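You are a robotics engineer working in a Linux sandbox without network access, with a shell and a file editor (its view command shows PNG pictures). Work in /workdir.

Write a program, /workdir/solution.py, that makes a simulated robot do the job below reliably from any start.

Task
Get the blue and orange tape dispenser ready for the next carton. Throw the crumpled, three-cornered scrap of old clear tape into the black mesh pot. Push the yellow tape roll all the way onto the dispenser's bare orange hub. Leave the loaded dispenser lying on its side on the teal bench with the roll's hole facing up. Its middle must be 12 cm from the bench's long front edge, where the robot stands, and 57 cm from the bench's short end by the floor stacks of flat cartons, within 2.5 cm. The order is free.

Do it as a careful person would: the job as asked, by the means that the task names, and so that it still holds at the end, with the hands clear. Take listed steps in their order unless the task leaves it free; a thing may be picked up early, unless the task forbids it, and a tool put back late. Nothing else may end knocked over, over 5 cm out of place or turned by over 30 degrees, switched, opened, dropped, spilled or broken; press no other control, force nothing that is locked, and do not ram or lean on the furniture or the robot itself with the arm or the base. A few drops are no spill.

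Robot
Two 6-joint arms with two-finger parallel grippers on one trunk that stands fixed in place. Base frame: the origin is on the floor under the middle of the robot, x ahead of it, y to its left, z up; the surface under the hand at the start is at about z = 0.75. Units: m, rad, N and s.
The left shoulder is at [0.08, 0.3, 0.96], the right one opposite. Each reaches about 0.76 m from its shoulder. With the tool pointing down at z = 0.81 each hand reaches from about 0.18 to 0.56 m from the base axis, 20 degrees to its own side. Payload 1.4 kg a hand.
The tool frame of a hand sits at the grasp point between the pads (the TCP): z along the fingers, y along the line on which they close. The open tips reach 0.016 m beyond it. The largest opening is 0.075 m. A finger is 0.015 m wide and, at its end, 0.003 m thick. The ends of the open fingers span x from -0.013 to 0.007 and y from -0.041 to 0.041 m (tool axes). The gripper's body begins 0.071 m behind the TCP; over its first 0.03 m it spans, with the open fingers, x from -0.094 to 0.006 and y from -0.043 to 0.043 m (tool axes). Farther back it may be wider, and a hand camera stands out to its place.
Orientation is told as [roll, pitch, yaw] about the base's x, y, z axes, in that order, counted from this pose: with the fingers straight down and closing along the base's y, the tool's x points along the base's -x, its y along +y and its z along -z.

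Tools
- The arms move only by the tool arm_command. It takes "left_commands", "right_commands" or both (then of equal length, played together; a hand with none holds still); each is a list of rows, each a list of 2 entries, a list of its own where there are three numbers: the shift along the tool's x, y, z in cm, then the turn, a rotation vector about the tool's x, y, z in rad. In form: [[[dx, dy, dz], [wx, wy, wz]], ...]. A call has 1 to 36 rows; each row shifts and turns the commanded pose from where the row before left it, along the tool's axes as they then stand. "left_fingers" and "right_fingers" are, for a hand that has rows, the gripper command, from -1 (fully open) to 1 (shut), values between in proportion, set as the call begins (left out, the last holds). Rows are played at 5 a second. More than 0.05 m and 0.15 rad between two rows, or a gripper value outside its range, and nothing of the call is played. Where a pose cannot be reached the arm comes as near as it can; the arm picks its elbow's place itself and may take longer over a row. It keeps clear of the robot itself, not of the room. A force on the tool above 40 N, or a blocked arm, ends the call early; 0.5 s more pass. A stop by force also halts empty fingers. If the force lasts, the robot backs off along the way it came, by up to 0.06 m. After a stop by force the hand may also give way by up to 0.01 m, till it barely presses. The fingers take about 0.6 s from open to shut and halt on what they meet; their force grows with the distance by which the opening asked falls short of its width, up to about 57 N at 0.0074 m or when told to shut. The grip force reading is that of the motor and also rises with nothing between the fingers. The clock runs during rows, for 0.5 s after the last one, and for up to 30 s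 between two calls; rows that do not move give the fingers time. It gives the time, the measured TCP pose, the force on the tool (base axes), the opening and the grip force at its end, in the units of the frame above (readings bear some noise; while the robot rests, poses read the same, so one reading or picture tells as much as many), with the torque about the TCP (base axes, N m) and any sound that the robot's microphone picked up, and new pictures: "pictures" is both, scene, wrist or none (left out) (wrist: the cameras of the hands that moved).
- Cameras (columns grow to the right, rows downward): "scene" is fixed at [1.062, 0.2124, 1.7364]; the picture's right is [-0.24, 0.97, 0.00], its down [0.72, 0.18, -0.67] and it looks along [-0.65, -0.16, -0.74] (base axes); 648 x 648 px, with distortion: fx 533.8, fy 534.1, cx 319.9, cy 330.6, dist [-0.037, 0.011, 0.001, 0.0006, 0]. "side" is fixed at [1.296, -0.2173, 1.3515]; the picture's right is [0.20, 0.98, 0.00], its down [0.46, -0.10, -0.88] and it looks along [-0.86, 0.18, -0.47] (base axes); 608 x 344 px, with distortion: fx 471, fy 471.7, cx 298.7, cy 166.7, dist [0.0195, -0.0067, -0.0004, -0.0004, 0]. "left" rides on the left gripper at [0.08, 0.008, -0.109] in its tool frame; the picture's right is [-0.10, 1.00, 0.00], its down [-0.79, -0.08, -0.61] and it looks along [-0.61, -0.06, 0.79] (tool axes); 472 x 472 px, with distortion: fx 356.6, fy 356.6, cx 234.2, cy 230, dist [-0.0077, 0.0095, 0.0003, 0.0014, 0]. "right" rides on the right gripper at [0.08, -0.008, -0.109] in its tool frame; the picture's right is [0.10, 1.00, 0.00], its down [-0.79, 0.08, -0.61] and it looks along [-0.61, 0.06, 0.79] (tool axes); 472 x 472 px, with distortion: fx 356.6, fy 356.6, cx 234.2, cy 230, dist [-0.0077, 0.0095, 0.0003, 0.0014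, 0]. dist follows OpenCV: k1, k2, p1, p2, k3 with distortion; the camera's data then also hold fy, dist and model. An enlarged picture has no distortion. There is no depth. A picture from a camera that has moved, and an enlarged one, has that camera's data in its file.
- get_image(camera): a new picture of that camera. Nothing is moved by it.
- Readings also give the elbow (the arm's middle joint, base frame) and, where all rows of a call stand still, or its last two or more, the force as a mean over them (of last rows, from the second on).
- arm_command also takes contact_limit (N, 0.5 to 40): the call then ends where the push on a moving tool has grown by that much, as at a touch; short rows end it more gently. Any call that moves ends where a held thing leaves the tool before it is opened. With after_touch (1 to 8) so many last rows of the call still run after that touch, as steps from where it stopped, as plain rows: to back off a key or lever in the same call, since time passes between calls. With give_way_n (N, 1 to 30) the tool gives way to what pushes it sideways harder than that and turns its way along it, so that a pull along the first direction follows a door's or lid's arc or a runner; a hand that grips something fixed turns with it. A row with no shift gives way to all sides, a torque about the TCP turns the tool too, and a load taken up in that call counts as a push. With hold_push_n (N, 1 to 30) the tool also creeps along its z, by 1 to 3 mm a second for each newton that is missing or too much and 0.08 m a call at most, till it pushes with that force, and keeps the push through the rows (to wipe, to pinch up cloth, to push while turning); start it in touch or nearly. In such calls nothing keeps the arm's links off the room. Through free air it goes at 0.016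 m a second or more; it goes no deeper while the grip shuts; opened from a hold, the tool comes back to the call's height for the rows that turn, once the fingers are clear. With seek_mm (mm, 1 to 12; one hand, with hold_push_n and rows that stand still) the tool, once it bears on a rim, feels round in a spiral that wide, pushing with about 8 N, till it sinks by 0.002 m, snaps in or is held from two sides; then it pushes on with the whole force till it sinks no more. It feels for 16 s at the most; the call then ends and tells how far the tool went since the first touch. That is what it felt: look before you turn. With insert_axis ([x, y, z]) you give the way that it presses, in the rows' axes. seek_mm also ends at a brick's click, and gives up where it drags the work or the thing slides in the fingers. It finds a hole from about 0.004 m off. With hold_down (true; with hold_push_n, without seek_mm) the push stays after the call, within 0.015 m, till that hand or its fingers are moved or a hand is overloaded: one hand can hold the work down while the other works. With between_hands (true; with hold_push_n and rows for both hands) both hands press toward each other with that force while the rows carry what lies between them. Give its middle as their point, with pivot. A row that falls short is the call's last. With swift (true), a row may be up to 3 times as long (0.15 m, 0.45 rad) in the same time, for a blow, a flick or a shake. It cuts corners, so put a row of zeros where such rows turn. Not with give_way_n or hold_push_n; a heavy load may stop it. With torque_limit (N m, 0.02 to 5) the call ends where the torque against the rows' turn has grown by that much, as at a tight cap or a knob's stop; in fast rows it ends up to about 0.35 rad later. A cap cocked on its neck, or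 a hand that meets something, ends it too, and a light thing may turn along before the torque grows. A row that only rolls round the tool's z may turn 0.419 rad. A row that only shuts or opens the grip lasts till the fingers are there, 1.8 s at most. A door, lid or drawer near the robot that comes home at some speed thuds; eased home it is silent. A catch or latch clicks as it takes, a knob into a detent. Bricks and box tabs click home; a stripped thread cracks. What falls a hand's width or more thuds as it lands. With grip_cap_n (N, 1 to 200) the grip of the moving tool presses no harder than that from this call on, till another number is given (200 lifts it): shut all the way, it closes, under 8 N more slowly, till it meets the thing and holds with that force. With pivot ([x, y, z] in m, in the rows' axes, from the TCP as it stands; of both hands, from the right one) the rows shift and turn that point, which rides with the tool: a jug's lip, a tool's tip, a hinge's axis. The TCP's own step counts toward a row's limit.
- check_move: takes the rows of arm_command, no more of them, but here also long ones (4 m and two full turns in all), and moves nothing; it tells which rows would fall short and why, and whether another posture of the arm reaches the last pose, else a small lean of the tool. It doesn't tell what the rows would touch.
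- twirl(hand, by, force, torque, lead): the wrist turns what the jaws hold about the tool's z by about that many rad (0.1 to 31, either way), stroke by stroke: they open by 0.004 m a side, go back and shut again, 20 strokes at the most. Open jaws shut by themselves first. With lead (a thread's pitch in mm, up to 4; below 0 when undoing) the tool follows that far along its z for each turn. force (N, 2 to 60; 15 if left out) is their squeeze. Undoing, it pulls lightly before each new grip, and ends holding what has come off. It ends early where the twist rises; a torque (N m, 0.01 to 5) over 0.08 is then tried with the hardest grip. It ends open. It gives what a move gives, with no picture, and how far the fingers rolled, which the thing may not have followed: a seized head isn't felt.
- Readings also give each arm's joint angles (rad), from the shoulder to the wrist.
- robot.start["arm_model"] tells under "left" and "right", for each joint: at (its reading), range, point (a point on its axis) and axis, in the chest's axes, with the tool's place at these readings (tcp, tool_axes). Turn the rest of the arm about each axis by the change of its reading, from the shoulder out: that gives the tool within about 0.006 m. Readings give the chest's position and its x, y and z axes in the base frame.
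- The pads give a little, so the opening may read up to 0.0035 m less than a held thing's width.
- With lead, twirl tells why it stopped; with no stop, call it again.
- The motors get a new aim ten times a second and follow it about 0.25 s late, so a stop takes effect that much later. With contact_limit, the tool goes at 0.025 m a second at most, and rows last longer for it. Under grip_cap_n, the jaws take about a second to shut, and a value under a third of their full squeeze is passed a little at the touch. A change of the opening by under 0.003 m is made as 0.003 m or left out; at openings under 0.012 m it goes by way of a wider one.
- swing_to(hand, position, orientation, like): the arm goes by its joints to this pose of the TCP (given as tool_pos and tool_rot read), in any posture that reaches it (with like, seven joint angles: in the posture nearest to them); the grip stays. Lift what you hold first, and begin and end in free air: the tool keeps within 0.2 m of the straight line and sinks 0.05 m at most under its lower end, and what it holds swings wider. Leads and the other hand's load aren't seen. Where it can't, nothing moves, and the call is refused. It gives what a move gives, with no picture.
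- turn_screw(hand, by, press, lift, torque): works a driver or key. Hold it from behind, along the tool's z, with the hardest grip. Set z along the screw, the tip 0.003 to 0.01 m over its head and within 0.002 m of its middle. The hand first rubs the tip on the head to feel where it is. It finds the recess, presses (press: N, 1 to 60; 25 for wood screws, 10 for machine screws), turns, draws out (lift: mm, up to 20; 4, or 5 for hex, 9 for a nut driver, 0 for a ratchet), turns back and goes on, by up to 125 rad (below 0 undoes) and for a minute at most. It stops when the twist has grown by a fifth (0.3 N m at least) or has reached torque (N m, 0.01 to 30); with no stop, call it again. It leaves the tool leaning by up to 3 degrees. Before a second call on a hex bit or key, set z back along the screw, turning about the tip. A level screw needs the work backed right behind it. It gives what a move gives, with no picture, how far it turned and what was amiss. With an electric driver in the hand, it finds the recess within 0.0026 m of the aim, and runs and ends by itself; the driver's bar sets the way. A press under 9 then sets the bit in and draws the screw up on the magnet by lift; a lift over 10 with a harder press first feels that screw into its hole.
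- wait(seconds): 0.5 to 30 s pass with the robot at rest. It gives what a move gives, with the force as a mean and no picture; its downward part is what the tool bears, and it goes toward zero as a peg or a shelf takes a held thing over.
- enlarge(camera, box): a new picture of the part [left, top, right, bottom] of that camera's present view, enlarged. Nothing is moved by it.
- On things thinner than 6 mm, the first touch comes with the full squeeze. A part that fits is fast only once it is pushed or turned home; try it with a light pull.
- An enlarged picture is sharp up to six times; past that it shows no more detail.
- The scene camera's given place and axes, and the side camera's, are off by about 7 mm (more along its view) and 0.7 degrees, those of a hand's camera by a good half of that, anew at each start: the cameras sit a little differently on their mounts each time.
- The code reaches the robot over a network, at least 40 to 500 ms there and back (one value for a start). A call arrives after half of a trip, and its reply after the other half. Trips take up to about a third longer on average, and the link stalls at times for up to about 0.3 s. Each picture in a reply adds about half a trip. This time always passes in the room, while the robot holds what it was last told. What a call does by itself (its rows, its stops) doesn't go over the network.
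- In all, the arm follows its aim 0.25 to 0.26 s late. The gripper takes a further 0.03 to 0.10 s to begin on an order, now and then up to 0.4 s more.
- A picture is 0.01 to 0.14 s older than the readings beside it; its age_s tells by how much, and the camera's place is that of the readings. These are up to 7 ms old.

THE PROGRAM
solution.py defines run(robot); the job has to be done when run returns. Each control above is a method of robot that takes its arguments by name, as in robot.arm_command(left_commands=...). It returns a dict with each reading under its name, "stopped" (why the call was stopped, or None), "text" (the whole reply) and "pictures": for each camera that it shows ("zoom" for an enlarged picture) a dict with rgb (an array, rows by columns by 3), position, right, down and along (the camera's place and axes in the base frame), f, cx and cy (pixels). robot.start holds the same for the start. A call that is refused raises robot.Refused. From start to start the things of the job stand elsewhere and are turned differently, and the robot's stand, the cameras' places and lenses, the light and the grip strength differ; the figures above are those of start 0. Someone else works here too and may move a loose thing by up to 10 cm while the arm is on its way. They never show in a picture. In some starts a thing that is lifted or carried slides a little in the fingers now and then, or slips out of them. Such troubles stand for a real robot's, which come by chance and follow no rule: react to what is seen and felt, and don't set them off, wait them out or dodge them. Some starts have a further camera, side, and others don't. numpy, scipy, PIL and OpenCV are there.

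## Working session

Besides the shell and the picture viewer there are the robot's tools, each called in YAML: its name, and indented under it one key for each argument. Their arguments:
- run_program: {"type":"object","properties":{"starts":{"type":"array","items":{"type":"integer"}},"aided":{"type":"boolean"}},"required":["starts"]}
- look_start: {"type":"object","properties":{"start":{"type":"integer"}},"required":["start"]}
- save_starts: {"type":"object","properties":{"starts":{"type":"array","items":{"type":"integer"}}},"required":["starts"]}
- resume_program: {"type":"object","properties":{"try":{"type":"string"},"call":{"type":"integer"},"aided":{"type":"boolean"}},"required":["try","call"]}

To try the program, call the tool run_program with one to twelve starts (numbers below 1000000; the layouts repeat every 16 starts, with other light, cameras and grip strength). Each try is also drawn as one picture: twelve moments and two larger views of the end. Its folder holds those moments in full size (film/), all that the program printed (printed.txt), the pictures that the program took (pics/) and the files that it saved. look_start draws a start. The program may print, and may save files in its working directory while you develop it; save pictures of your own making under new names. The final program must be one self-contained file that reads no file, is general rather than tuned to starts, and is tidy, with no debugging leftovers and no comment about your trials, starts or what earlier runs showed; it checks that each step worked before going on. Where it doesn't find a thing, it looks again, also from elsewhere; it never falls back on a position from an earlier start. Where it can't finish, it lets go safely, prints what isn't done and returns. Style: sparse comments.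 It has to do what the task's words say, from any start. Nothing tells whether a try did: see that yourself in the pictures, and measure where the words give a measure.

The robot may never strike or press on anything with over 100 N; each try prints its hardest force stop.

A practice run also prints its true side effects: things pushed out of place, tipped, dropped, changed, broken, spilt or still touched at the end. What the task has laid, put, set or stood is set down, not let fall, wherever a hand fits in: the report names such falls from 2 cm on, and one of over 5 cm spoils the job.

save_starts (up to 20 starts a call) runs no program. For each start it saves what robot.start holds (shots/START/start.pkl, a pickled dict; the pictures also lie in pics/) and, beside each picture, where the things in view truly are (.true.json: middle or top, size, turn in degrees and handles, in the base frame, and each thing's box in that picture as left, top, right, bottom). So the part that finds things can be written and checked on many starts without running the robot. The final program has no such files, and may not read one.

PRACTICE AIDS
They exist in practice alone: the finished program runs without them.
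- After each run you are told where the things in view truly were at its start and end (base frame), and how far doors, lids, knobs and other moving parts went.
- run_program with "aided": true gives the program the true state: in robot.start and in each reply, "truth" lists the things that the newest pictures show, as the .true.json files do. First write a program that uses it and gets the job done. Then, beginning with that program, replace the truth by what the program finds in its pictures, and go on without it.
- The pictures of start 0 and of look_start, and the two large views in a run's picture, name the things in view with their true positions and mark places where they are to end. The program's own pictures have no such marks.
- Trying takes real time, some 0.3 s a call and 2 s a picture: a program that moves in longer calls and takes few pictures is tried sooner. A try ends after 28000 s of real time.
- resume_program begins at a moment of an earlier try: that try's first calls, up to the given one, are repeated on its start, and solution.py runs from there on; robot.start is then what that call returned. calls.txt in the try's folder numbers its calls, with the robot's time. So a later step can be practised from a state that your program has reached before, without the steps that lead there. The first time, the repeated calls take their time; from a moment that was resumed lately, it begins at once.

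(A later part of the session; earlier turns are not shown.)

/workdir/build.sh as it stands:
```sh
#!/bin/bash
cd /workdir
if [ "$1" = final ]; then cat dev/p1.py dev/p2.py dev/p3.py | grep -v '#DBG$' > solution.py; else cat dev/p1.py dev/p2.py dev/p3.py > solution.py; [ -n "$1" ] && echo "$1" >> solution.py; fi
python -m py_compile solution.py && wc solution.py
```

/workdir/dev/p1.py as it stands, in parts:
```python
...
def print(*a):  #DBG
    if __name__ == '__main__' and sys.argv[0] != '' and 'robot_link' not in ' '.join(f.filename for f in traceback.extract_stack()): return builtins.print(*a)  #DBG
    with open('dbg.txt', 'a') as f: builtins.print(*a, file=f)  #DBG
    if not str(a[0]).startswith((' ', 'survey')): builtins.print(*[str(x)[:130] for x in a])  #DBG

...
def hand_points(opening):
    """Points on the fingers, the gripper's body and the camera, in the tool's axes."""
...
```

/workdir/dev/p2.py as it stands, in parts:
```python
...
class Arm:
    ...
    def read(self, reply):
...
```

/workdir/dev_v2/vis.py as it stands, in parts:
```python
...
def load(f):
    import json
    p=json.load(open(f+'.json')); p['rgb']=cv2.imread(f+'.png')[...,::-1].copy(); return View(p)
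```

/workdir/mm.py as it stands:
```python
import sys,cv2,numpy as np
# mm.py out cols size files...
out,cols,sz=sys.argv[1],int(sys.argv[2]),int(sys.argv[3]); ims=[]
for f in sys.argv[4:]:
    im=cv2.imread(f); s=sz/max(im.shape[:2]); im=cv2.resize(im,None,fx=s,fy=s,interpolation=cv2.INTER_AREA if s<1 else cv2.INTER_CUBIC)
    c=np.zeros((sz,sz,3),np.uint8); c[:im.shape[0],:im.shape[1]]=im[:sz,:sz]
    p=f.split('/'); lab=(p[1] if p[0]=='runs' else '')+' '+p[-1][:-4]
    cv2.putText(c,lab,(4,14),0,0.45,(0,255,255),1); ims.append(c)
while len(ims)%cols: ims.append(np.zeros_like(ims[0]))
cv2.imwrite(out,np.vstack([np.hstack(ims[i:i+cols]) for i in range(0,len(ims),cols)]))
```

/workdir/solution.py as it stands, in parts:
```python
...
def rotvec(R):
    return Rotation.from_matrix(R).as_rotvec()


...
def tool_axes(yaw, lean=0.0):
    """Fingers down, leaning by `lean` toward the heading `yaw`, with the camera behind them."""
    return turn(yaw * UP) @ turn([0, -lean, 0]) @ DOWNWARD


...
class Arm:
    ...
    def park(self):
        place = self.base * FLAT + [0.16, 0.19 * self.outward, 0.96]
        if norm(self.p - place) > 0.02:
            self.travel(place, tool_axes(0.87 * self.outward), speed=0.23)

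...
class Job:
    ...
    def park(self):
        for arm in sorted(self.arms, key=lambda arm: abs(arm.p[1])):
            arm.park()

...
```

```bash
cd /workdir && ls runs | tail -15; python - <<'E'
import pickle
L=pickle.load(open('runs/018_start205/log.pkl','rb'))
for r in L:
    if any('reach' in k for k in r): 
        print({k:v for k,v in r.items()}); break
print(L[0].keys())
print(L[0]['text'][:1500] if 'text' in L[0] else '')
print(L[0]['arm_model'])
E
cat runs/018_start205/dbg.txt | tail -60
```

```text
017_start101
017_start102
017_start15
018_start200
018_start201
018_start202
018_start203
018_start204
018_start205
018_start206
018_start207
018_start208
018_start209
018_start210
018_start211
{'stopped': None, 'text': "time: 58.8\nleft_tool_pos: [0.2181, 0.4916, 0.9564]\nleft_tool_rot: [-0.005, 0.001, 0.868]\nleft_ft_force: [-1.0, -2.9, -1.2]\nleft_wrist_torque: [-0.04, -0.06, -0.04]\nleft_opening: 0.075\nleft_gripper_force: 0.1\nleft_joint angles: [-0.881, 0.084, 0.0, 1.833, 1.227, 1.566, -0.014]\nleft_elbow: [0.0869, 0.3319, 1.2228]\nright_tool_pos: [0.2607, -0.0564, 0.8098]\nright_tool_rot: [-0.042, -0.028, 2.314]\nright_ft_force: [1.7, 0.7, 1.0]\nright_wrist_torque: [0.01, 0.04, 0.06]\nright_opening: 0.042\nright_gripper_force: 0.0\nright_joint angles: [1.009, 0.365, 0.0, 2.11, 0.618, 1.555, -1.306]\nright_elbow: [0.1211, -0.2031, 1.207]\nright hand out of reach, approached as far as the arm can: row 5 (row 5: the arm would meet the robot's body; short by 0.007 m and 0.0 rad)\nright joints allow a turn about the tool's z of: [3.491, 0.0]\nchest position: [0.0, -0.0001, 0.9598]\nchest axes: [[1.0, 0.0, 0.0], [0.0, 1.0, 0.0], [0.0, 0.0, 1.0]]", 'time': 58.8, 'left_tool_pos': [0.2181, 0.4916, 0.9564], 'left_tool_rot': [-0.005, 0.001, 0.868], 'left_ft_force':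 [-1.0, -2.9, -1.2], 'left_wrist_torque': [-0.04, -0.06, -0.04], 'left_opening': 0.075, 'left_gripper_force': 0.1, 'left_joint angles': [-0.881, 0.084, 0.0, 1.833, 1.227, 1.566, -0.014], 'left_elbow': [0.0869, 0.3319, 1.2228], 'right_tool_pos': [0.2607, -0.0564, 0.8098], 'right_tool_rot': [-0.042, -0.028, 2.314], 'right_ft_force': [1.7, 0.7, 1.0], 'right_wrist_torque': [0.01, 0.04, 0.06], 'right_opening': 0.042, 'right_gripper_force': 0.0, 'right_joint angles': [1.009, 0.365, 0.0, 2.11, 0.618, 1.555, -1.306], 'right_elbow': [0.1211, -0.2031, 1.207], 'right hand out of reach, approached as far as the arm can': "row 5 (row 5: the arm would meet the robot's body; short by 0.007 m and 0.0 rad)", "right joints allow a turn about the tool's z of": [3.491, 0.0], 'chest position': [0.0, -0.0001, 0.9598], 'chest axes': [[1.0, 0.0, 0.0], [0.0, 1.0, 0.0], [0.0, 0.0, 1.0]]}
dict_keys(['stopped', 'text', 'time', 'left_tool_pos', 'left_tool_rot', 'left_ft_force', 'left_wrist_torque', 'left_opening', 'left_gripper_force', 'left_joint angles', 'left_elbow', 'right_tool_pos', 'right_tool_rot', 'right_ft_force', 'right_wrist_torque', 'right_opening', 'right_gripper_force', 'right_joint angles', 'right_elbow', 'chest position', 'chest axes', 'arm_model'])
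time: 0.0
left_tool_pos: [0.3979, 0.3032, 0.8856]
left_tool_rot: [0.007, -0.005, 0.002]
left_ft_force: [-0.6, 0.6, -0.2]
left_wrist_torque: [0.02, -0.02, -0.02]
left_opening: 0.075
left_gripper_force: 0.1
left_joint angles: [-0.005, 0.464, 0.0, 1.627, 1.044, 1.578, -0.003]
left_elbow: [0.1979, 0.3009, 1.196]
right_tool_pos: [0.3978, -0.303, 0.8846]
right_tool_rot: [-0.007, -0.005, 0.0]
right_ft_force: [-1.3, 0.3, 0.3]
right_wrist_torque: [-0.01, 0.01, 0.0]
right_opening: 0.075
right_gripper_force: 0.0
right_joint angles: [-0.005, 0.466, 0.0, 1.63, 1.042, 1.578, -0.003]
right_elbow: [0.1991, -0.3009, 1.1959]
chest position: [0.0, -0.0001, 0.9598]
chest axes: [[1.0, 0.0, 0.0], [0.0, 1.0, 0.0], [0.0, 0.0, 1.0]]
{'left': {'at': [-0.00541, 0.46461, 0.0, 1.627, 1.04441, 1.57708, -0.00419], 'range': [[-2.58309, 3.01942], [-1.53589, 2.05949], [0.0, 0.0], [0.03491, 3.05433], [-1.53589, 1.53589], [0.03491, 3.10669], [-2.05949, 2.05949]], 'point': [[0.06, 0.3, -0.0409], [0.08, 0.3001, 0.0], [0.08, 0.3001, 0.0], [0.1983, 0.3007, 0.236], [0.4407, 0.302, 0.1661], [0.4806, 0.3023, 0.0924], [0.4413, 0.3023, 0.0568]], 'axis': [[0.0, 0.0, -1.0], [-0.0054, 1.0, 0.0], [0.0, 0.0, 0.0], [-0.0054, 1.0, 0.0], [-0.0054, 1.0, 0.0], [1.0, 0.0054, 0.0055], [-0.0055, -0.0063, 1.0]], 'slides': [False, False, False, False, False, False, False], 'tcp': [0.398, 0.3031, -0.0744], 'tool_axes': [[-1.0, -0.0012, -0.0055], [-0.0012, 1.0, 0.0063], [0.0055, 0.0063, -1.0]]}, 'right': {'at': [-0.00454, 0.46565, 0.0, 1.62944, 1.04126, 1.57848, -0.00419], 'range': [[-2.58309, 3.01942], [-1.53589, 2.05949], [0.0, 0.0], [0.03491, 3.05433], [-1.53589, 1.53589], [0.03491, 3.10669], [-2.05949, 2.05949]], 'point': [[0.06, -0.3, -0.0409], [0.08, -0.3001, 0.0], [0.08, -0.3001, 0.0], [0.1986, -0.3006, 0.2359], [0.4407, -0.3017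, 0.1652], [0.4806, -0.3019, 0.0914], [0.4412, -0.302, 0.0559]], 'axis': [[0.0, 0.0, 1.0], [0.0045, 1.0, 0.0], [0.0, 0.0, 0.0], [0.0045, 1.0, 0.0], [0.0045, 1.0, 0.0], [-1.0, 0.0045, -0.0052], [0.0051, -0.0078, -1.0]], 'slides': [False, False, False, False, False, False, False], 'tcp': [0.3979, -0.303, -0.0754], 'tool_axes': [[-1.0, 0.0003, -0.0051], [0.0003, 1.0, -0.0078], [0.0051, -0.0078, -1.0]]}}
   move right 35.6 [0.3851 0.0681 0.9442] miss [-2.  -1.1  0.9] [0.2 0.2 0. ] f [-6.2, -6.6, -2.3] op 0.075
     ring roll 149 [0.3965 0.1175 0.806 ] [-1.12 -3.08] 0.95
   move right 37.9 [0.361  0.0797 0.9382] miss [-2.8 -1.5 -1.4] [-0.4  0.4  0.4] f [-2.6, -3.5, -2.8] op 0.075
     ring roll 62 [0.3966 0.1188 0.8064] [-1.24 -3.44] 0.63
   move right 40.4 [ 0.4246 -0.1158  0.9236] miss [ 2.  -1.7  0. ] [-0.1 -0.  -0.1] f [-8.4, -0.4, -0.8] op 0.075
     ring hub 134 [ 0.443  -0.0316  0.8022] [-1.44 -1.96] 0.99
   move right 42.8 [ 0.4433 -0.0519  0.9422] miss [0.  0.2 0.1] [ 0.3  0.  -0.1] f [-8.6, -6.7, -2.8] op 0.075
     ring hub 146 [ 0.4424 -0.0256  0.7952] [-1.76 -2.15] 0.92
   move right 45.0 [ 0.4053 -0.0466  0.9342] miss [-0.2 -0.3 -1.2] [-0.1 -0.1  0.2] f [5.9, 5.0, 1.2] op 0.075
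     ring hub 98 [ 0.4428 -0.0245  0.8   ] [-1.89 -3.01] 0.82
   move right 48.4 [ 0.2176 -0.4897  0.9601] miss [-2.4  0.4  0.1] [ 0.2  0.1 -0.2] f [-2.4, 4.3, -3.6] op 0.075
survey 29.0 48.4
     ring roll 60 [0.4075 0.0922 0.7979] [-0.04 -0.02] 0.74
     ring hub 131 [ 0.4496 -0.0486  0.7917] [-0.23 -0.05] 1.0
     yaw 0.03 98 True
     yaw 0.83 120 False
     pot 0.78 [ 0.4897 -0.2088  0.848 ]
     in pot 0
     scrap 0.99 [ 0.2877 -0.0808  0.755 ] 132
     ring roll 113 [0.4047 0.0936 0.7966] [0.17 0.03] 1.0
     ring hub 98 [ 0.4339 -0.0432  0.7847] [0.89 0.05] 0.7
     yaw 0.0 0 True
     yaw 0.76 118 False
     pot 0.82 [ 0.4857 -0.2128  0.848 ]
     in pot 0
     scrap 0.97 [ 0.2897 -0.0828  0.755 ] 132
  scene: roll [0.4075 0.0922 0.7979] hub [ 0.4505 -0.0474  0.7938] 120 loaded False pot [ 0.4897 -0.2088  0.848 ] scrap (array([ 0.2877, -0.0808,  0.755 ]), np.float64(2.303834612632515)) binned False off [133.6 -22.5]
  calibrated left 6 [-0.1  3.  -4.   3.3  1.6 -0.7] mount [-3.6 -1.   5. ] worst 1.8
  calibrated right 6 [-2.1  2.  -2.4  3.1  0.7 -1.6] mount [-4.6 -1.   1.1] worst 1.5
STEP bin_scrap
  plan the scrap 0.2 ['right', 0.0, 1.0] [132] [(0, np.float64(0.0))]
   move right 56.8 [ 0.2771 -0.07    0.8766] miss [-2.6  1.9  0.6] [0.2 0.2 0.3] f [0.0, -0.3, 1.1] op 0.042
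     scrap 1.0 [-9.  8.  0.] 0
   move right 58.8 [ 0.2709 -0.0656  0.8084] miss [ 0.2 -1.7 14.4] [0.1 0.2 0. ] f [1.7, 0.7, 1.0] op 0.042
     scrap 0.99 [0. 0. 0.] 0
   move right 60.4 [ 0.2682 -0.0704  0.8071] miss [-2.4 -6.5 44.1] [-0.8  0.6  0.1] f [0.5, 1.4, -1.2] op 0.042
the fingers met something
   move right 67.0 [ 0.2256 -0.494   1.0109] miss [ 5.6 -3.9 50.9] [-0.4  0.3  0.1] f [1.4, -1.1, 0.0] op 0.042
survey 29.0 67.0
     ring roll 60 [0.4075 0.0922 0.7979] [-0.05 -0.01] 0.74
     ring hub 131 [ 0.4497 -0.0484  0.792 ] [-0.27 -0.03] 1.0
     yaw 0.03 98 True
     yaw 0.83 120 False
     pot 0.78 [ 0.4897 -0.2088  0.848 ]
     in pot 0
     scrap 0.99 [ 0.2877 -0.0808  0.755 ] 132
     ring roll 113 [0.4047 0.0936 0.7966] [0.17 0.04] 1.0
     ring hub 98 [ 0.4353 -0.0437  0.7855] [0.82 0.11] 0.71
     yaw 0.0 0 True
     yaw 0.76 118 False
     pot 0.82 [ 0.4857 -0.2128  0.848 ]
     in pot 0
     scrap 0.98 [ 0.2897 -0.0828  0.755 ] 132
   move right 70.0 [ 0.2247 -0.4912  1.0118] miss [ 4.7 -1.1 51.8] [-0.3  0.   0.1] f [4.0, -3.6, 3.2] op 0.042
  scene: roll [0.4075 0.0922 0.7979] hub [ 0.4505 -0.0474  0.7938] 120 loaded False pot [ 0.4897 -0.2088  0.848 ] scrap (array([ 0.2877, -0.0808,  0.755 ]), np.float64(2.303834612632515)) binned False off [133.6 -22.5]
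STEP bin_scrap
  plan the scrap 0.2 ['right', 0.0, 1.0] [132] [(0, np.float64(0.0))]
   move right 71.6 [ 0.2365 -0.4827  1.0428] miss [ -43.1 -410.8  166.8] [  -0.4    0.1 -176. ] f [-3.4, 2.6, -2.9] op 0.042
   move right 72.7 [ 0.24   -0.4779  1.0432] miss [20.  12.2 83.2] [0.2 0.4 3.4] f [2.3, -2.9, 1.6] op 0.042
Not done: the scrap is not seen in the pot; the dispenser is not on its place; the roll is not home on the hub
```

```bash
cd /workdir && sed -n '/STEP place/,$p' runs/018_start211/dbg.txt | cut -c1-200
```

```text
STEP place_dispenser
  plan the dispenser's place 1.4 ['left', 1.0, 0.0] [-14] [(17, np.float64(0.0))]
   move left 87.5 [0.5304 0.1127 0.8856] miss [-1.1  2.2  3. ] [-0.1  0.  -0.1] f [8.1, -3.4, 1.2] op 0.0304
     ring hub 106 [0.5561 0.0672 0.7935] [-0.07  0.05] 0.98
     sighted off [-1.  -2.1 -0.3]
   move left 89.4 [0.5461 0.1053 0.8257] miss [-1.7  1.1  0.7] [ 0.1  0.2 -0. ] f [-9.9, 3.9, 0.3] op 0.0304
     ring hub 90 [0.5556 0.0664 0.7937] [-0.12  0.07] 0.88
     sighted off [-0.5 -0.8  0.2]
   move left 91.3 [0.5589 0.1013 0.7882] miss [0.  0.6 1.3] [0. 0. 0.] f [-13.2, 5.8, 0.3] op 0.0304
   grip left 93.1 0 -> 0.006 55.9 [0.5606 0.1009 0.7883] 
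     held [0.5588 0.0677 0.7961] [0.6 3.2] 0.72 in tool [ -8.  -32.7  -5.8]
   move left 94.7 [0.563  0.1001 0.8062] miss [ 2.4 -0.8  3.9] [-0.2 -0.2  0.3] f [-3.7, 1.1, -2.7] op 0.006
     held [0.5607 0.0673 0.8143] [0.7 3.6] 0.71 in tool [ -7.5 -32.5  -6. ]
   move left 98.9 [0.4044 0.1122 0.8023] miss [-0.4 -2.   0. ] [-0.7 -0.2  0.2] f [3.8, -3.2, -1.7] op 0.006
     held [0.402  0.0799 0.8115] [4.6 4.6] 0.68 in tool [ -7.7 -32.1  -6.8]
   move left 100.7 [0.4089 0.1116 0.7925] miss [ 4.1 -2.2  6.2] [-0.9 -1.4 -0.3] f [-2.7, 0.0, 5.2] op 0.006
   grip left 102.4 0.03 -> 0.0299 0.1 [0.4073 0.1124 0.7897] 
   move left 104.2 [0.4091 0.1127 0.8209] miss [ 0.2  1.2 -1.6] [0.2 0.3 0.2] f [0.3, -0.2, -2.2] op 0.0299
     ring hub 92 [0.4068 0.0822 0.7934] [0.05 0.12] 0.91
     left behind [ 0.7  2.9 -8.2]
   move left 108.3 [0.2187 0.4863 0.9564] miss [-1.2 -3.5 -3.6] [-0.2  0.   0. ] f [-1.9, -3.3, -2.9] op 0.0299
survey 108.3 81.0
     ring roll 126 [0.4975 0.1969 0.8008] [-0.06  0.  ] 0.99
     ring hub 130 [0.4156 0.0796 0.8051] [-1.05  0.48] 0.8
     yaw 0.34 52 True
     yaw 0.69 218 False
     pot 0.78 [ 0.5175 -0.2541  0.848 ]
     in pot 22
     ring roll 103 [0.4947 0.1973 0.7971] [0.22 0.04] 1.0
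     ring hub 54 [0.4226 0.0888 0.8017] [-7.43 -2.18] 0.5
     yaw 0.38 56 True
     yaw 0.57 218 False
     pot 0.86 [ 0.5195 -0.2521  0.848 ]
     in pot 202
  scene: roll [0.4975 0.1969 0.8008] hub [0.4975 0.1969 0.7938] 52 loaded True pot [ 0.5175 -0.2541  0.848 ] scrap None binned True off [ 63.6 116.9]
STEP place_dispenser
  plan the dispenser's place 0.76 ['left', 1.0, 0.0] [-67] [(17, np.float64(0.0))]
   move left 114.2 [0.5237 0.2449 0.884 ] miss [1.7 0.3 0.3] [-0.1 -0.   0.1] f [-4.2, 1.4, 0.1] op 0.0439
     ring roll 145 [0.4947 0.1955 0.7969] [-0.01  0.15] 0.97
     sighted off [-2.7 -1.4 -3.9]
   move left 115.9 [0.5265 0.2283 0.8235] miss [0.4 1.5 1.1] [-0.3 -0.3 -0.1] f [0.6, 0.6, 2.3] op 0.0439
     ring roll 101 [0.4945 0.1954 0.7971] [0.   0.02] 0.75
     sighted off [-0.3 -0.1  0.2]
   move left 117.9 [0.5264 0.2162 0.779 ] miss [-4.   0.4 -5.3] [0.2 0.9 0.1] f [-6.3, 1.4, 0.4] op 0.0439
   grip left 119.7 0 -> 0.0127 55.8 [0.531  0.2158 0.7804] 
     held [0.4951 0.1938 0.801 ] [3.5 1. ] 0.33 in tool [-12.3 -41.5 -18.1]
the ring in the hand cannot be made out
   grip left 123.0 0.03 -> 0.0296 0.1 [0.5309 0.2155 0.7804] 
   move left 127.8 [0.2202 0.488  0.9587] miss [ 0.3 -1.8 -1.3] [-0.5  0.2  0.1] f [-2.1, -2.6, -2.5] op 0.0296
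survey 127.8 81.0
     ring roll 128 [0.4978 0.1962 0.8012] [-0.09  0.04] 1.0
     ring hub 133 [0.4153 0.0763 0.8046] [-0.85  0.86] 0.76
     yaw 0.29 46 True
     yaw 0.7 224 False
     pot 0.78 [ 0.5175 -0.2541  0.848 ]
     in pot 23
     ring roll 104 [0.4943 0.1967 0.7969] [0.28 0.03] 1.0
     ring hub 57 [0.4009 0.0757 0.7897] [ 0.41 -0.73] 0.44
     yaw 0.37 54 True
     pot 0.85 [ 0.5195 -0.2521  0.848 ]
     in pot 203
  scene: roll [0.4978 0.1962 0.8012] hub [0.4066 0.0792 0.7938] 224 loaded False pot [ 0.5175 -0.2541  0.848 ] scrap None binned True off [11.8 36.6]
STEP place_dispenser
  plan the dispenser's place 2.12 ['left', -1.0, 0.0] [-90] [(0, np.float64(0.0))]
   move left 134.2 [0.3747 0.0844 0.886 ] miss [ 2.   0.4 -1.8] [-0.4 -0.1  0.1] f [1.0, -1.2, 2.8] op 0.0296
     ring hub 110 [0.4053 0.0756 0.7928] [0.49 0.04] 0.97
     sighted off [-1.3 -3.6 -1. ]
   move left 136.0 [0.3715 0.0794 0.8263] miss [ 0.2 -1.  -0.5] [-0.4 -0.1 -0. ] f [0.2, 0.1, 2.0] op 0.0296
     ring hub 94 [0.405  0.0756 0.7932] [0.51 0.11] 0.8
     sighted off [-0.3 -0.   0.3]
   move left 138.0 [0.37   0.0796 0.7867] miss [-1.  -0.8 -0.5] [-0.3 -0.1 -0. ] f [0.1, -0.2, 1.9] op 0.0296
   grip left 139.8 0 -> 0.0078 56.0 [0.3701 0.0801 0.787 ] 
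     held [0.4023 0.0708 0.7937] [0.1 0.1] 0.76 in tool [-9.5 32.2 -6.7]
   move left 141.5 [0.3712 0.08   0.8013] miss [ 1.1 -0.1  0.3] [-0.2  0.1  0.1] f [0.3, -0.9, -3.1] op 0.0078
     held [0.4032 0.0709 0.8084] [0.3 0.1] 0.75 in tool [-9.4 32.  -7.1]
   move left 145.3 [0.3619 0.0487 0.8034] miss [0.7 0.5 2.5] [-0.5 -0.4  0.1] f [-0.1, 0.4, -0.1] op 0.007
     held [0.394  0.0408 0.81  ] [-1.2 -3.7] 0.75 in tool [-8.2 32.1 -6.3]
   move left 147.1 [0.3637 0.0448 0.7903] miss [ 2.5 -2.1  4.1] [-0.5 -0.4 -0. ] f [-2.7, 3.2, 3.4] op 0.007
   grip left 148.9 0.03 -> 0.0299 0.0 [0.3654 0.0425 0.7903] 
   move left 150.7 [0.365  0.0469 0.8188] miss [ 1.4  2.1 -1.5] [0.1 0.1 0.3] f [3.5, -2.8, -2.9] op 0.0299
     ring hub 91 [0.3974 0.0406 0.795 ] [0.35 0.28] 0.78
     left behind [ 1.7  3.7 -1.8]
   move left 156.3 [0.2147 0.4925 0.9587] miss [-5.2  2.7 -1.3] [-0.1  0.4  0. ] f [-2.5, -3.5, -2.0] op 0.0299
survey 156.3 81.0
     ring roll 129 [0.498  0.1961 0.8015] [-0.09  0.08] 1.0
     ring hub 131 [0.4067 0.0403 0.8045] [-0.91  0.78] 0.84
     yaw 0.0 0 True
     yaw 0.69 222 False
     pot 0.78 [ 0.5175 -0.2541  0.848 ]
     in pot 22
     ring roll 103 [0.4944 0.1967 0.7969] [0.3  0.05] 1.0
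     ring hub 54 [0.405  0.0448 0.797 ] [-5.25 -3.1 ] 0.43
     yaw 0.0 0 True
     pot 0.85 [ 0.5195 -0.2521  0.848 ]
     in pot 211
  scene: roll [0.498  0.1961 0.8015] hub [0.3979 0.0428 0.7938] 222 loaded False pot [ 0.5175 -0.2541  0.848 ] scrap None binned True off [ 3.7 -0.6]
STEP load_roll
  plan the roll 0.41 ['left', -1.0] [-92, -92] [(0, np.float64(0.0)), (0, np.float64(0.0))]
   move left 163.0 [0.3531 0.0472 0.8624] miss [-1.5 -1.9 -0.4] [-0.6  0.4  0. ] f [0.0, 0.2, 2.4] op 0.04
     ring hub 92 [0.3965 0.0392 0.7934] [0.59 0.24] 0.85
     sighted off [-1.4 -3.6 -0.4]
   move left 166.1 [0.456  0.2057 0.8995] miss [ 1.3  3.3 -1. ] [-0.2 -0.2  0.2] f [-6.9, 1.9, 0.3] op 0.04
     ring roll 131 [0.4945 0.1964 0.7962] [ 0.61 -0.2 ] 0.97
     sighted off [-3.6  0.3 -5.3]
   move left 167.9 [0.4526 0.2043 0.8355] miss [1.4 1.6 0.3] [-0.2 -0.4 -0.1] f [0.4, 0.1, 2.2] op 0.04
     ring roll 107 [0.4945 0.1941 0.7971] [ 0.45 -0.08] 0.89
     sighted off [ 0.  -2.3  0.9]
   move left 169.9 [0.4499 0.201  0.7948] miss [-1.2  0.6 -1.3] [ 0.   0.1 -0.1] f [0.1, 1.3, 1.3] op 0.04
   grip left 171.7 0 -> 0.0133 56.5 [0.4484 0.2015 0.7932] 
     held [0.4911 0.1926 0.7975] [0.2 0.1] 0.63 in tool [-7.8 42.9 -4.7]
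   move left 173.9 [0.4482 0.2023 0.8614] miss [-0.3  0.8 -1.6] [0.3 0.6 0. ] f [-0.4, -1.2, -3.7] op 0.0133
     held [0.4903 0.1928 0.8655] [ 0.5 -0.1] 0.59 in tool [-8.3 42.3 -4.7]
   move left 177.4 [0.3701 0.0132 0.8625] miss [-0.6  1.  -0.3] [ 0.   0.4 -0.1] f [-7.4, 9.0, -3.0] op 0.0133
     held [0.4124 0.004  0.8667] [ 0.4 -0. ] 0.59 in tool [-7.8 42.5 -4.7]
     past the roll [0.2 0.8 1.9] [0.36, 0.36, 0.36, 0.36, 0.36]
   move left 180.7 [0.3422 0.0559 0.844 ] miss [-0.8  0.9 -0.7] [0.1 0.4 0.1] f [4.1, -3.9, -1.1] op 0.0133
     held [0.3833 0.0476 0.856 ] [-8.6  4.4] 0.58 in tool [-7.8 42.6 -5.1]
   move left 185.1 [0.3552 0.048  0.8227] miss [ 0.  -0.5 -0.1] [-0.1  0.  -0.1] f [-2.9, 2.3, -1.3] op 0.0133
     held [0.3977 0.0388 0.8274] [0.1 0.2] 0.6 in tool [-7.8 42.7 -4.8]
     roll bottom [  0.9  -1.4 -15.9] 0.2 hub inside 0.10833333333333334
   move left 186.7 [0.3551 0.0493 0.8129] miss [-0.1  1.3 -2.4] [0.2 0.2 0.1] f [-0.5, 0.2, 0.7] op 0.0133
   grip left 188.5 0.032 -> 0.0322 0.0 [0.3547 0.0495 0.8121] 
   move left 190.2 [0.3553 0.0508 0.841 ] miss [ 0.2  1.6 -2. ] [0.1 0.2 0.1] f [-0.8, 0.7, -2.7] op 0.0322
     ring roll 108 [0.3972 0.0406 0.8071] [0.51 0.31] 0.88
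     left behind [ -0.4   0.5 -10.4]
  plan the roll on its hub 0.46 ['left', [-0.961, 0.276, 0.0]] [-16] [(11, np.float64(0.0))]
   move left 194.4 [0.4033 0.0381 0.893 ] miss [-0.7  0.3 -1.5] [-0.3  0.2 -0.2] f [2.9, -2.2, 2.9] op 0.0728
     ring roll 93 [0.3998 0.0414 0.8054] [-0.1   0.55] 0.84
     sighted off [ 3.1  1.5 -0.8]
   move left 196.4 [0.3766 0.048  0.8336] miss [-1.9  0.4 -0.1] [-0.1  0.3 -0.1] f [5.5, -4.7, -0.4] op 0.0728
   move left 198.0 [0.3794 0.0478 0.823 ] miss [0.9 0.3 4.2] [-0.2 -0.1  0.3] f [0.8, -0.4, 5.4] op 0.0728
   push left 199.9 [0.3767 0.049  0.82  ] f [0.8, -1.7, 12.7]
   push left 201.9 [0.3797 0.0481 0.8236] f [1.1, -1.6, 2.8]
   move left 204.1 [0.4068 0.0388 0.8922] miss [-0.3 -0.5 -1.6] [-0.3  0.   0.2] f [-9.5, 7.0, -2.4] op 0.0728
     ring roll 99 [0.3997 0.0407 0.8059] [0.07 0.56] 0.8
     sighted off [-0.2 -0.7  0.5]
     seat 13.5 0.54 0.6
   move left 207.8 [0.2176 0.49   0.9588] miss [-2.3  0.2 -1.2] [-0.1  0.3  0. ] f [-3.4, -6.4, -2.9] op 0.0728
survey 207.8 81.0
     ring roll 128 [0.404  0.0403 0.8117] [-0.4  -0.33] 1.0
     ring hub 43 [0.3786 0.0475 0.7705] [-2.2   0.11] 0.53
     yaw 0.6 228 True
     yaw 0.78 226 False
     pot 0.78 [ 0.5175 -0.2541  0.848 ]
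     in pot 22
     ring roll 70 [0.4061 0.0442 0.8078] [-1.1 -0.7] 0.89
     ring hub 27 [0.3694 0.0426 0.7385] [1.14 6.09] 0.17
     yaw 0.53 226 True
     pot 0.85 [ 0.5195 -0.2521  0.848 ]
     in pot 207
  scene: roll [0.404  0.0403 0.8117] hub [0.404  0.0403 0.7938] 228 loaded True pot [ 0.5175 -0.2541  0.848 ] scrap None binned True off [ 7.9 -0.9]
Done.
```

```bash
cd /workdir && ls runs/018_start205 runs/018_start205/film; python mm.py v/a.png 2 700 start0/pics/000_scene.png runs/018_start205/film/$(ls runs/018_start205/film | sed -n 10p)
```

```text
runs/018_start205:
calls.txt
dbg.txt
film
film.png
log.pkl
pics
printed.txt
solution.py

runs/018_start205/film:
00_0s.png
01_5s.png
02_5s.png
03_13s.png
04_20s.png
05_29s.png
06_43s.png
07_48s.png
08_57s.png
09_67s.png
10_73s.png
11_73s.png
```

View /workdir/v/a.png

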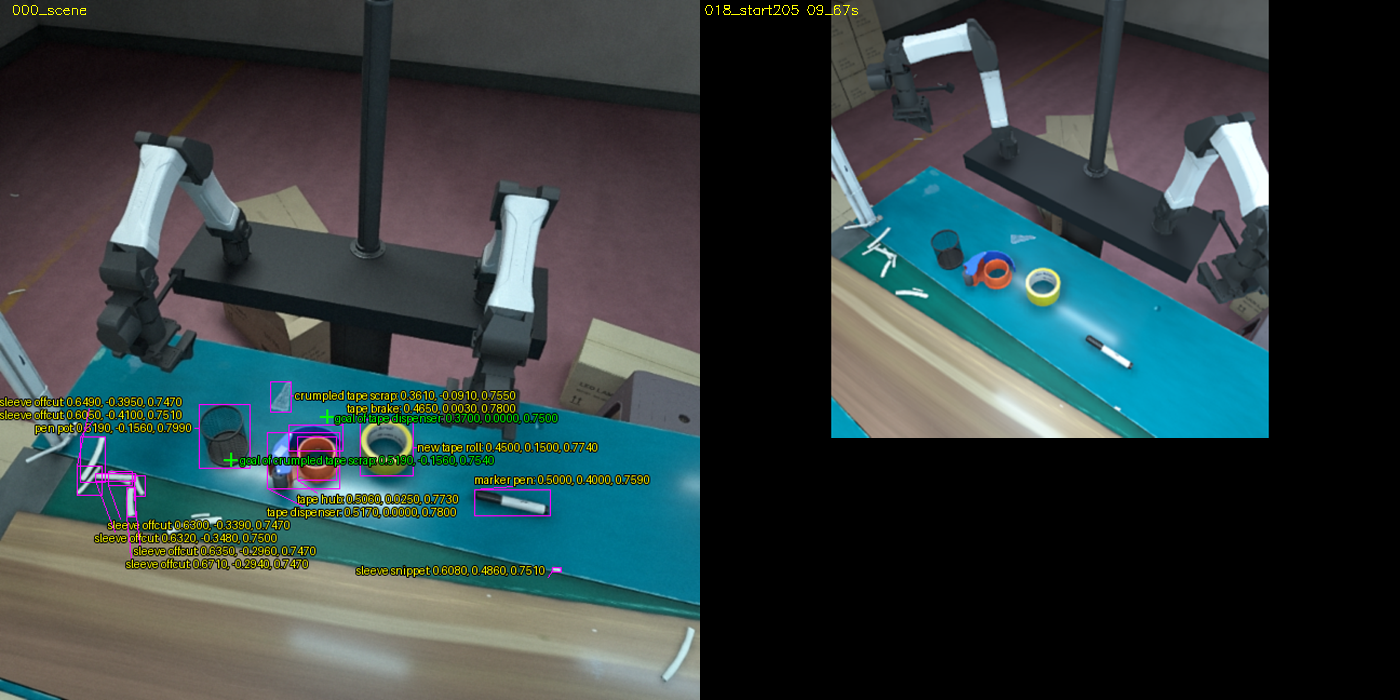

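```bash
cd /workdir && cat > dev/e7.py <<'E'

def run(robot):
    job = Job(robot)
    job.park()
    arm = job.right
    out = []
    for yaw, lean, z in product((0, 45, 90, 135, -45, -90), (0, 0.5), (0.766, 0.82, 0.88, 0.92)):
        R = tool_axes(np.radians(yaw), lean)
        poses = [(np.array([0.36, -0.15, 0.93]), tool_axes(0)), (np.array([0.36, -0.1, 0.93]), R), (np.array([0.36, -0.1, z]), R), (np.array([0.1, -0.1, z]), R)]
        rows = []
        p0, R0 = arm.p_read, arm.R_read
        for p, R1 in poses:
            rows.append([(100 * R0.T @ (p - p0)).tolist(), rotvec(R0.T @ R1).tolist()]); p0, R0 = p, R1
        r = robot.check_move(right_commands=rows)
        print(' ', yaw, lean, z, {k: v for k, v in r.items() if k != 'text'} if len(out) < 2 else '', r['text'].replace('\n', ' | '))
        out.append(r)
E
./build.sh && cat dev/e7.py >> solution.py
```

```text
 1311  8581 65247 solution.py
```

run_program:
  starts: [205]

```text
start 205: the program ran to its end; ended at 18 s after 50 calls; force stops 0; side effects: none; picture: runs/019_start205/film.png
truly, at the start (base frame, m): crumpled tape scrap middle [0.277, -0.072, 0.755], turned -139.0 degrees; pen pot top [0.477, -0.203, 0.754], turned -85.0 degrees; tape hub middle [0.441, -0.04, 0.773], turned to -0.1 degrees (shut 0.0, open 360.0); tape dispenser middle [0.452, -0.065, 0.78], turned 118.0 degrees; teal bench mat top [0.38, 0.02, 0.75], turned -90.0 degrees; marker pen middle [0.45, 0.35, 0.759], turned -90.0 degrees; pen pot middle [0.477, -0.203, 0.799], turned -85.0 degrees; new tape roll middle [0.4, 0.1, 0.774], turned -90.0 degrees; sleeve offcut middle [0.585, -0.346, 0.747], turned -90.0 degrees; sleeve offcut middle [0.58, -0.389, 0.747], turned -90.0 degrees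; sleeve offcut middle [0.582, -0.398, 0.75], turned -89.0 degrees; sleeve snippet middle [0.558, 0.436, 0.751], turned -90.0 degrees; sleeve offcut middle [0.555, -0.46, 0.751], turned -90.0 degrees; pressure roller middle [0.507, -0.093, 0.78], turned to 0.0 degrees (shut 0.0, open 360.0); tape brake middle [0.4, -0.062, 0.78], turned to -0.0 degrees (shut 0.0, open 7.0); sleeve offcut middle [0.621, -0.344, 0.747], turned -90.0 degrees
truly, at the end (base frame, m): crumpled tape scrap middle [0.277, -0.072, 0.755], turned -139.0 degrees; pen pot top [0.477, -0.203, 0.754], turned -85.0 degrees; tape hub middle [0.441, -0.04, 0.773], turned to -0.1 degrees (shut 0.0, open 360.0); tape dispenser middle [0.452, -0.065, 0.78], turned 118.0 degrees; teal bench mat top [0.38, 0.02, 0.75], turned -90.0 degrees; marker pen middle [0.45, 0.35, 0.759], turned -90.0 degrees; sleeve snippet middle [0.558, 0.436, 0.751], turned -90.0 degrees; sleeve offcut middle [0.555, -0.46, 0.751], turned -90.0 degrees; pen pot middle [0.477, -0.203, 0.799], turned -85.0 degrees; sleeve offcut middle [0.582, -0.398, 0.75], turned -89.0 degrees; sleeve offcut middle [0.58, -0.389, 0.747], turned -90.0 degrees; sleeve offcut middle [0.599, -0.445, 0.747], turned -90.0 degrees; sleeve offcut middle [0.585, -0.346, 0.747], turned -90.0 degrees
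truly, parts that move: tape hub turns from 0 (shut) to 360 (open) degrees: -0.1 at the start, -0.1 to -0.1 on the way, -0.1 at the end; pressure roller turns from 0 (shut) to 360 (open) degrees: 0 at the start, 0 to 0 on the way, 0 at the end; tape brake turns from 0 (shut) to 7 (open) degrees: -0 at the start, -0 to -0 on the way, -0 at the end
```

```bash
cd /workdir && cut -c1-330 runs/019_start205/dbg.txt | tail -49
```

```text
   move left 5.2 [0.2211 0.4916 0.958 ] miss [ 1.1  1.7 -2. ] [-0.1  0.5 -0.2] f [-2.4, -3.9, -2.8] op 0.075
  0 0 0.766 {'stopped': None, 'right hand would fall short': "row 4 (row 4: the arm would meet the robot's body; short by 0.068 m and 0.0 rad; no clear posture reaches the last pose from here)", 'pictures': {}} right hand would fall short: row 4 (row 4: the arm would meet the robot's body; short by 0.068 m and 0.0 rad; no clear 
  0 0 0.82 {'stopped': None, 'right hand would fall short': "row 4 (row 4: the arm would meet the robot's body; short by 0.067 m and 0.0 rad; no clear posture reaches the last pose from here)", 'pictures': {}} right hand would fall short: row 4 (row 4: the arm would meet the robot's body; short by 0.067 m and 0.0 rad; no clear p
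  0 0 0.88  every row is in reach
  0 0 0.92  every row is in reach
  0 0.5 0.766  right hand would fall short: row 4 (row 4: the arm would meet the robot's body; short by 0.209 m and 0.0 rad; no clear posture reaches the last pose from here)
  0 0.5 0.82  right hand would fall short: row 4 (row 4: the arm would meet the robot's body; short by 0.09 m and 0.0 rad; no clear posture reaches the last pose from here)
  0 0.5 0.88  every row is in reach
  0 0.5 0.92  every row is in reach
  45 0 0.766  right hand would fall short: row 4 (row 4: the arm would meet the robot's body; short by 0.112 m and 0.0 rad; no clear posture reaches the last pose from here)
  45 0 0.82  right hand would fall short: row 4 (row 4: the arm would meet the robot's body; short by 0.108 m and 0.0 rad; no clear posture reaches the last pose from here)
  45 0 0.88  every row is in reach
  45 0 0.92  every row is in reach
  45 0.5 0.766  right hand would fall short: row 4 (row 4: the arm would meet the robot's body; short by 0.168 m and 0.0 rad; no clear posture reaches the last pose from here)
  45 0.5 0.82  right hand would fall short: row 4 (row 4: the arm would meet the robot's body; short by 0.122 m and 0.0 rad; no clear posture reaches the last pose from here)
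  45 0.5 0.88  every row is in reach
  45 0.5 0.92  every row is in reach
  90 0 0.766  right hand would fall short: row 4 (row 4: the arm would meet the robot's body; short by 0.125 m and 0.0 rad; no clear posture reaches the last pose from here)
  90 0 0.82  right hand would fall short: row 4 (row 4: the arm would meet the robot's body; short by 0.118 m and 0.0 rad; no clear posture reaches the last pose from here)
  90 0 0.88  every row is in reach
  90 0 0.92  every row is in reach
  90 0.5 0.766  right hand would fall short: row 4 (row 4: the arm would meet the robot's body; short by 0.125 m and 0.0 rad; no clear posture reaches the last pose from here)
  90 0.5 0.82  right hand would fall short: row 4 (row 4: the arm would meet the robot's body; short by 0.121 m and 0.0 rad; no clear posture reaches the last pose from here)
  90 0.5 0.88  every row is in reach
  90 0.5 0.92  every row is in reach
  135 0 0.766  right hand would fall short: row 4 (row 4: the arm would meet the robot's body; short by 0.17 m and 0.0 rad; no clear posture reaches the last pose from here)
  135 0 0.82  right hand would fall short: row 4 (row 4: the arm would meet the robot's body; short by 0.14 m and 0.0 rad; no clear posture reaches the last pose from here)
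  135 0 0.88  every row is in reach
  135 0 0.92  every row is in reach
  135 0.5 0.766  right hand would fall short: row 4 (row 4: the arm would meet the robot's body; short by 0.143 m and 0.0 rad; no clear posture reaches the last pose from here)
  135 0.5 0.82  right hand would fall short: row 4 (row 4: the arm would meet the robot's body; short by 0.111 m and 0.0 rad; no clear posture reaches the last pose from here)
  135 0.5 0.88  every row is in reach
  135 0.5 0.92  every row is in reach
  -45 0 0.766  right hand would fall short: row 4 (row 4: the arm would meet the robot's body; short by 0.111 m and 0.0 rad; no clear posture reaches the last pose from here)
  -45 0 0.82  right hand would fall short: row 4 (row 4: the arm would meet the robot's body; short by 0.108 m and 0.0 rad; no clear posture reaches the last pose from here)
  -45 0 0.88  every row is in reach
  -45 0 0.92  every row is in reach
  -45 0.5 0.766  right hand would fall short: row 4 (row 4: the arm would meet the robot's body; short by 0.183 m and 0.0 rad; no clear posture reaches the last pose from here)
  -45 0.5 0.82  right hand would fall short: row 4 (row 4: the arm would meet the robot's body; short by 0.122 m and 0.0 rad; no clear posture reaches the last pose from here)
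  -45 0.5 0.88  right hand would fall short: row 4 (row 4: joint 6 at its end (1 is at the shoulder); short by 0.073 m and 0.0 rad; no clear posture reaches the last pose from here; it does with the tool turned by [0.367, 0.367, 0.0] rad about the base axes)
  -45 0.5 0.92  right hand would fall short: row 4 (row 4: joint 6 at its end (1 is at the shoulder); short by 0.074 m and 0.0 rad; no clear posture reaches the last pose from here; it does with the tool turned by [0.035, 0.489, -0.175] rad about the base axes)
  -90 0 0.766  right hand would fall short: row 4 (row 4: joint 6 at its end (1 is at the shoulder); short by 0.247 m and 0.0 rad; no clear posture reaches the last pose from here)
  -90 0 0.82  right hand would fall short: row 4 (row 4: joint 6 at its end (1 is at the shoulder); short by 0.247 m and 0.0 rad; no clear posture reaches the last pose from here)
  -90 0 0.88  right hand would fall short: row 4 (row 4: joint 6 at its end (1 is at the shoulder); short by 0.249 m and 0.0 rad; no clear posture reaches the last pose from here)
  -90 0 0.92  right hand would fall short: row 4 (row 4: joint 6 at its end (1 is at the shoulder); short by 0.249 m and 0.0 rad; no clear posture reaches the last pose from here)
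  -90 0.5 0.766  right hand would fall short: row 2, 3, 4 (row 2: joint 6 at its end (1 is at the shoulder); short by 0.007 m and 0.209 rad; no clear posture reaches the last pose from here)
  -90 0.5 0.82  right hand would fall short: row 2, 3, 4 (row 2: joint 6 at its end (1 is at the shoulder); short by 0.007 m and 0.209 rad; no clear posture reaches the last pose from here)
  -90 0.5 0.88  right hand would fall short: row 2, 3, 4 (row 2: joint 6 at its end (1 is at the shoulder); short by 0.007 m and 0.209 rad; no clear posture reaches the last pose from here)
  -90 0.5 0.92  right hand would fall short: row 2, 3, 4 (row 2: joint 6 at its end (1 is at the shoulder); short by 0.007 m and 0.209 rad; no clear posture reaches the last pose from here)
```

```bash
cd /workdir && cat > t8.py <<'E'
import re
for f in 'p1 p2 p3 dbg'.split(): exec(open(f'dev/{f}.py').read())
print=builtins.print
S=[]
for l in open('runs/019_start205/dbg.txt'):
    m=re.match(r'  (-?\d+) (\S+) (\S+) .*?robot.s body; short by (\S+) m',l)
    if m: S.append((float(m[1]),float(m[2]),float(m[3]),0.1+float(m[4]),0.075))
S.append((132.6,0,0.8098,0.2607,0.042))
for X,Z in ((0.16,0.85),(0.165,0.855),(0.17,0.86),(0.165,0.865)):
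    out=[]
    for yaw,lean,z,x,op in S:
        P=np.array([x,-0.1,z])+hand_points(op)@tool_axes(np.radians(yaw),lean).T
        out.append(np.maximum(P[:,0]-X,P[:,2]-Z).min())
    print(X,Z,(1000*np.array(out)).round(0))
print([s[:3] for s in S])
print({tuple(pickle.load(open(f'shots/{i}/start.pkl','rb'))['chest position']) for i in range(40)})
E
python t8.py
```

```text
0.16 0.85 [  1.   1.  -8.  -6.   1.   6. -16.  -6.  -1.   5.  -1.   4.  -3.   6.   7.  -2.   0.   6.  -9.  -6.  14.]
0.165 0.855 [ -4.  -4. -13. -11.  -4.   1. -21. -11.  -6.  -0.  -6.  -1.  -8.   1.   2.  -7.  -5.   1. -14. -11.   9.]
0.17 0.86 [ -9.  -9. -18. -16.  -9.  -4. -26. -16. -11.  -5. -11.  -6. -13.  -4.  -3. -12. -10.  -4. -19. -16.   4.]
0.165 0.865 [-14.  -4. -13. -21. -14.  -2. -29. -21.  -6.  -4.  -6.  -5.  -8.  -9.   0.  -7. -14.  -2. -14. -21.   7.]
[(0.0, 0.0, 0.766), (0.0, 0.0, 0.82), (0.0, 0.5, 0.766), (0.0, 0.5, 0.82), (45.0, 0.0, 0.766), (45.0, 0.0, 0.82), (45.0, 0.5, 0.766), (45.0, 0.5, 0.82), (90.0, 0.0, 0.766), (90.0, 0.0, 0.82), (90.0, 0.5, 0.766), (90.0, 0.5, 0.82), (135.0, 0.0, 0.766), (135.0, 0.0, 0.82), (135.0, 0.5, 0.766), (135.0, 0.5, 0.82), (-45.0, 0.0, 0.766), (-45.0, 0.0, 0.82), (-45.0, 0.5, 0.766), (-45.0, 0.5, 0.82), (132.6, 0, 0.8098)]
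{(-0.0001, 0.0002, 0.9601), (-0.0001, 0.0, 0.9599), (-0.0, 0.0001, 0.9598), (0.0, -0.0, 0.9599), (0.0, 0.0001, 0.9602), (-0.0, -0.0002, 0.9602), (-0.0001, -0.0002, 0.9601), (-0.0, 0.0001, 0.9601), (0.0, -0.0001, 0.9599), (0.0001, -0.0001, 0.9602), (0.0, 0.0002, 0.96), (0.0, 0.0, 0.9598), (-0.0, -0.0001, 0.9601), (-0.0001, -0.0, 0.9602), (-0.0, 0.0001, 0.96), (0.0001, 0.0001, 0.9598), (-0.0002, -0.0, 0.9601), (0.0, 0.0002, 0.9599), (0.0001, 0.0, 0.9599), (-0.0001, -0.0, 0.9601), (-0.0001, 0.0001, 0.96), (0.0001, -0.0001, 0.96), (-0.0, 0.0, 0.9601), (0.0001, -0.0002, 0.9601), (0.0, -0.0002, 0.9599), (0.0002, 0.0, 0.9602), (0.0001, 0.0001, 0.9601), (-0.0002, 0.0001, 0.9598), (-0.0001, 0.0001, 0.9599), (-0.0, 0.0, 0.96)}
```

```bash
cd /workdir && python - <<'E'
import pickle,glob
print([i for i in range(96) if 'side' not in pickle.load(open(f'shots/{i}/start.pkl','rb'))['pictures']])
E
grep -l -i "left the tool\|not in the hand" runs/*/dbg.txt runs/*/printed.txt; grep -h edges runs/018*/dbg.txt | cut -c1-230; for d in runs/*start101; do echo $d; grep -n -B8 -A6 "left the tool" $d/dbg.txt | cut -c1-220; done
```

```text
[]
runs/014_start101/dbg.txt
runs/010_start100/printed.txt
runs/010_start101/printed.txt
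runs/010_start102/printed.txt
runs/010_start107/printed.txt
runs/011_start101/printed.txt
runs/014_start101/printed.txt
  edges [[(476, array([ 0.2453, -0.027 ,  0.75  ])), (120, array([ 0.3783, -0.5014,  0.75  ]))], [(357, array([0.243 , 0.0105, 0.75  ])), (94, array([ 0.3385, -0.501 ,  0.75  ]))]]
  edges [[(477, array([ 0.2443, -0.0282,  0.75  ])), (101, array([ 0.3657, -0.5063,  0.75  ]))], [(445, array([ 0.243 , -0.0279,  0.75  ])), (57, array([ 0.492, -0.507,  0.75 ]))]]
  edges [[(497, array([ 0.2467, -0.048 ,  0.75  ])), (45, array([ 0.3711, -0.5544,  0.75  ]))], [(439, array([ 0.2459, -0.0662,  0.75  ])), (60, array([ 0.307 , -0.5549,  0.75  ]))]]
  edges [[(480, array([ 0.2994, -0.032 ,  0.75  ])), (118, array([ 0.425, -0.559,  0.75 ]))], [(430, array([ 0.2975, -0.0064,  0.75  ])), (53, array([ 0.496, -0.561,  0.75 ]))]]
  edges [[(502, array([ 0.1975, -0.053 ,  0.75  ])), (137, array([ 0.338 , -0.5543,  0.75  ]))], [(455, array([ 0.1953, -0.0299,  0.75  ])), (125, array([ 0.3458, -0.5524,  0.75  ]))]]
  edges [[(531, array([ 0.2091, -0.082 ,  0.75  ])), (137, array([ 0.354, -0.611,  0.75 ]))], [(520, array([ 0.2061, -0.085 ,  0.75  ])), (77, array([ 0.4207, -0.6099,  0.75  ]))]]
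  edges [[(470, array([ 0.2481, -0.0327,  0.75  ])), (109, array([ 0.3864, -0.5026,  0.75  ]))], [(399, array([ 0.2475, -0.0285,  0.75  ])), (50, array([ 0.499 , -0.5044,  0.75  ]))]]
  edges [[(445, array([ 0.193 , -0.0016,  0.75  ])), (159, array([ 0.3797, -0.4992,  0.75  ]))], [(473, array([ 0.1908, -0.0258,  0.75  ])), (113, array([ 0.3246, -0.4982,  0.75  ]))]]
  edges [[(427, array([ 0.2504, -0.0606,  0.75  ])), (101, array([ 0.348 , -0.5429,  0.75  ]))], [(481, array([ 0.2516, -0.0539,  0.75  ])), (86, array([ 0.3745, -0.5448,  0.75  ]))]]
  edges [[(505, array([ 0.2445, -0.056 ,  0.75  ])), (135, array([ 0.3941, -0.5583,  0.75  ]))], [(453, array([ 0.2432, -0.0238,  0.75  ])), (150, array([ 0.3975, -0.557 ,  0.75  ]))]]
  edges [[(503, array([ 0.2516, -0.054 ,  0.75  ])), (139, array([ 0.405 , -0.5552,  0.75  ]))], [(502, array([ 0.2499, -0.053 ,  0.75  ])), (88, array([ 0.3398, -0.5542,  0.75  ]))]]
  edges [[(455, array([ 0.2957, -0.006 ,  0.75  ])), (77, array([ 0.376 , -0.5021,  0.75  ]))], [(375, array([ 0.2993, -0.0067,  0.75  ])), (78, array([ 0.4552, -0.5022,  0.75  ]))]]
runs/010_start101
runs/011_start101
runs/012_start101
runs/013_start101
runs/014_start101
132-     ring roll 158 [0.3981 0.2038 0.7999] [ 0.24 -0.15] 0.96
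133-     sighted off [-1.2 -2.1  3.1]
134-   move left 111.3 [0.403  0.2467 0.8358] miss [-2.  -0.4 -0.1] [-0.1  0.  -0. ] f [-0.4, 0.1, 0.9] op 0.0403
135-     ring roll 133 [0.398  0.2026 0.8004] [0.11 0.01] 0.88
136-     sighted off [-0.1 -1.2  0.5]
137-   move left 113.1 [0.4041 0.2462 0.7971] miss [-0.8  0.4  0.7] [-0.1  0.2 -0. ] f [-0.4, 0.0, 1.4] op 0.0403
138-   grip left 115.0 0 -> 0.0134 49.8 [0.404  0.2459 0.7958] 
139-     held [0.4012 0.2023 0.8016] [0.5 0.6] 0.55 in tool [ -9.1 -42.7  -5.7]
140:the left hand was stopped: stopped in row 5 (left hand): the held thing left the tool; the commanded pose is now the measured one
141-   grip left 118.9 0.03 -> 0.0299 0.1 [0.4031 0.2465 0.8608] 
142-   move left 122.2 [0.2191 0.4906 0.9587] miss [-1.   0.6 -1.3] [0.  0.4 0. ] f [-1.8, -3.1, -2.0] op 0.0299
143-survey 122.2 77.2
144-     ring roll 102 [0.3943 0.2129 0.7968] [-0.07 -0.04] 1.0
145-     ring hub 120 [0.2979 0.0928 0.7864] [0.58 0.11] 1.0
146-     yaw 0.0 0 True
runs/017_start101grep: runs/010_start101/dbg.txt: No such file or directory
grep: runs/011_start101/dbg.txt: No such file or directory
grep: runs/012_start101/dbg.txt: No such file or directory
grep: runs/013_start101/dbg.txt: No such file or directory
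```

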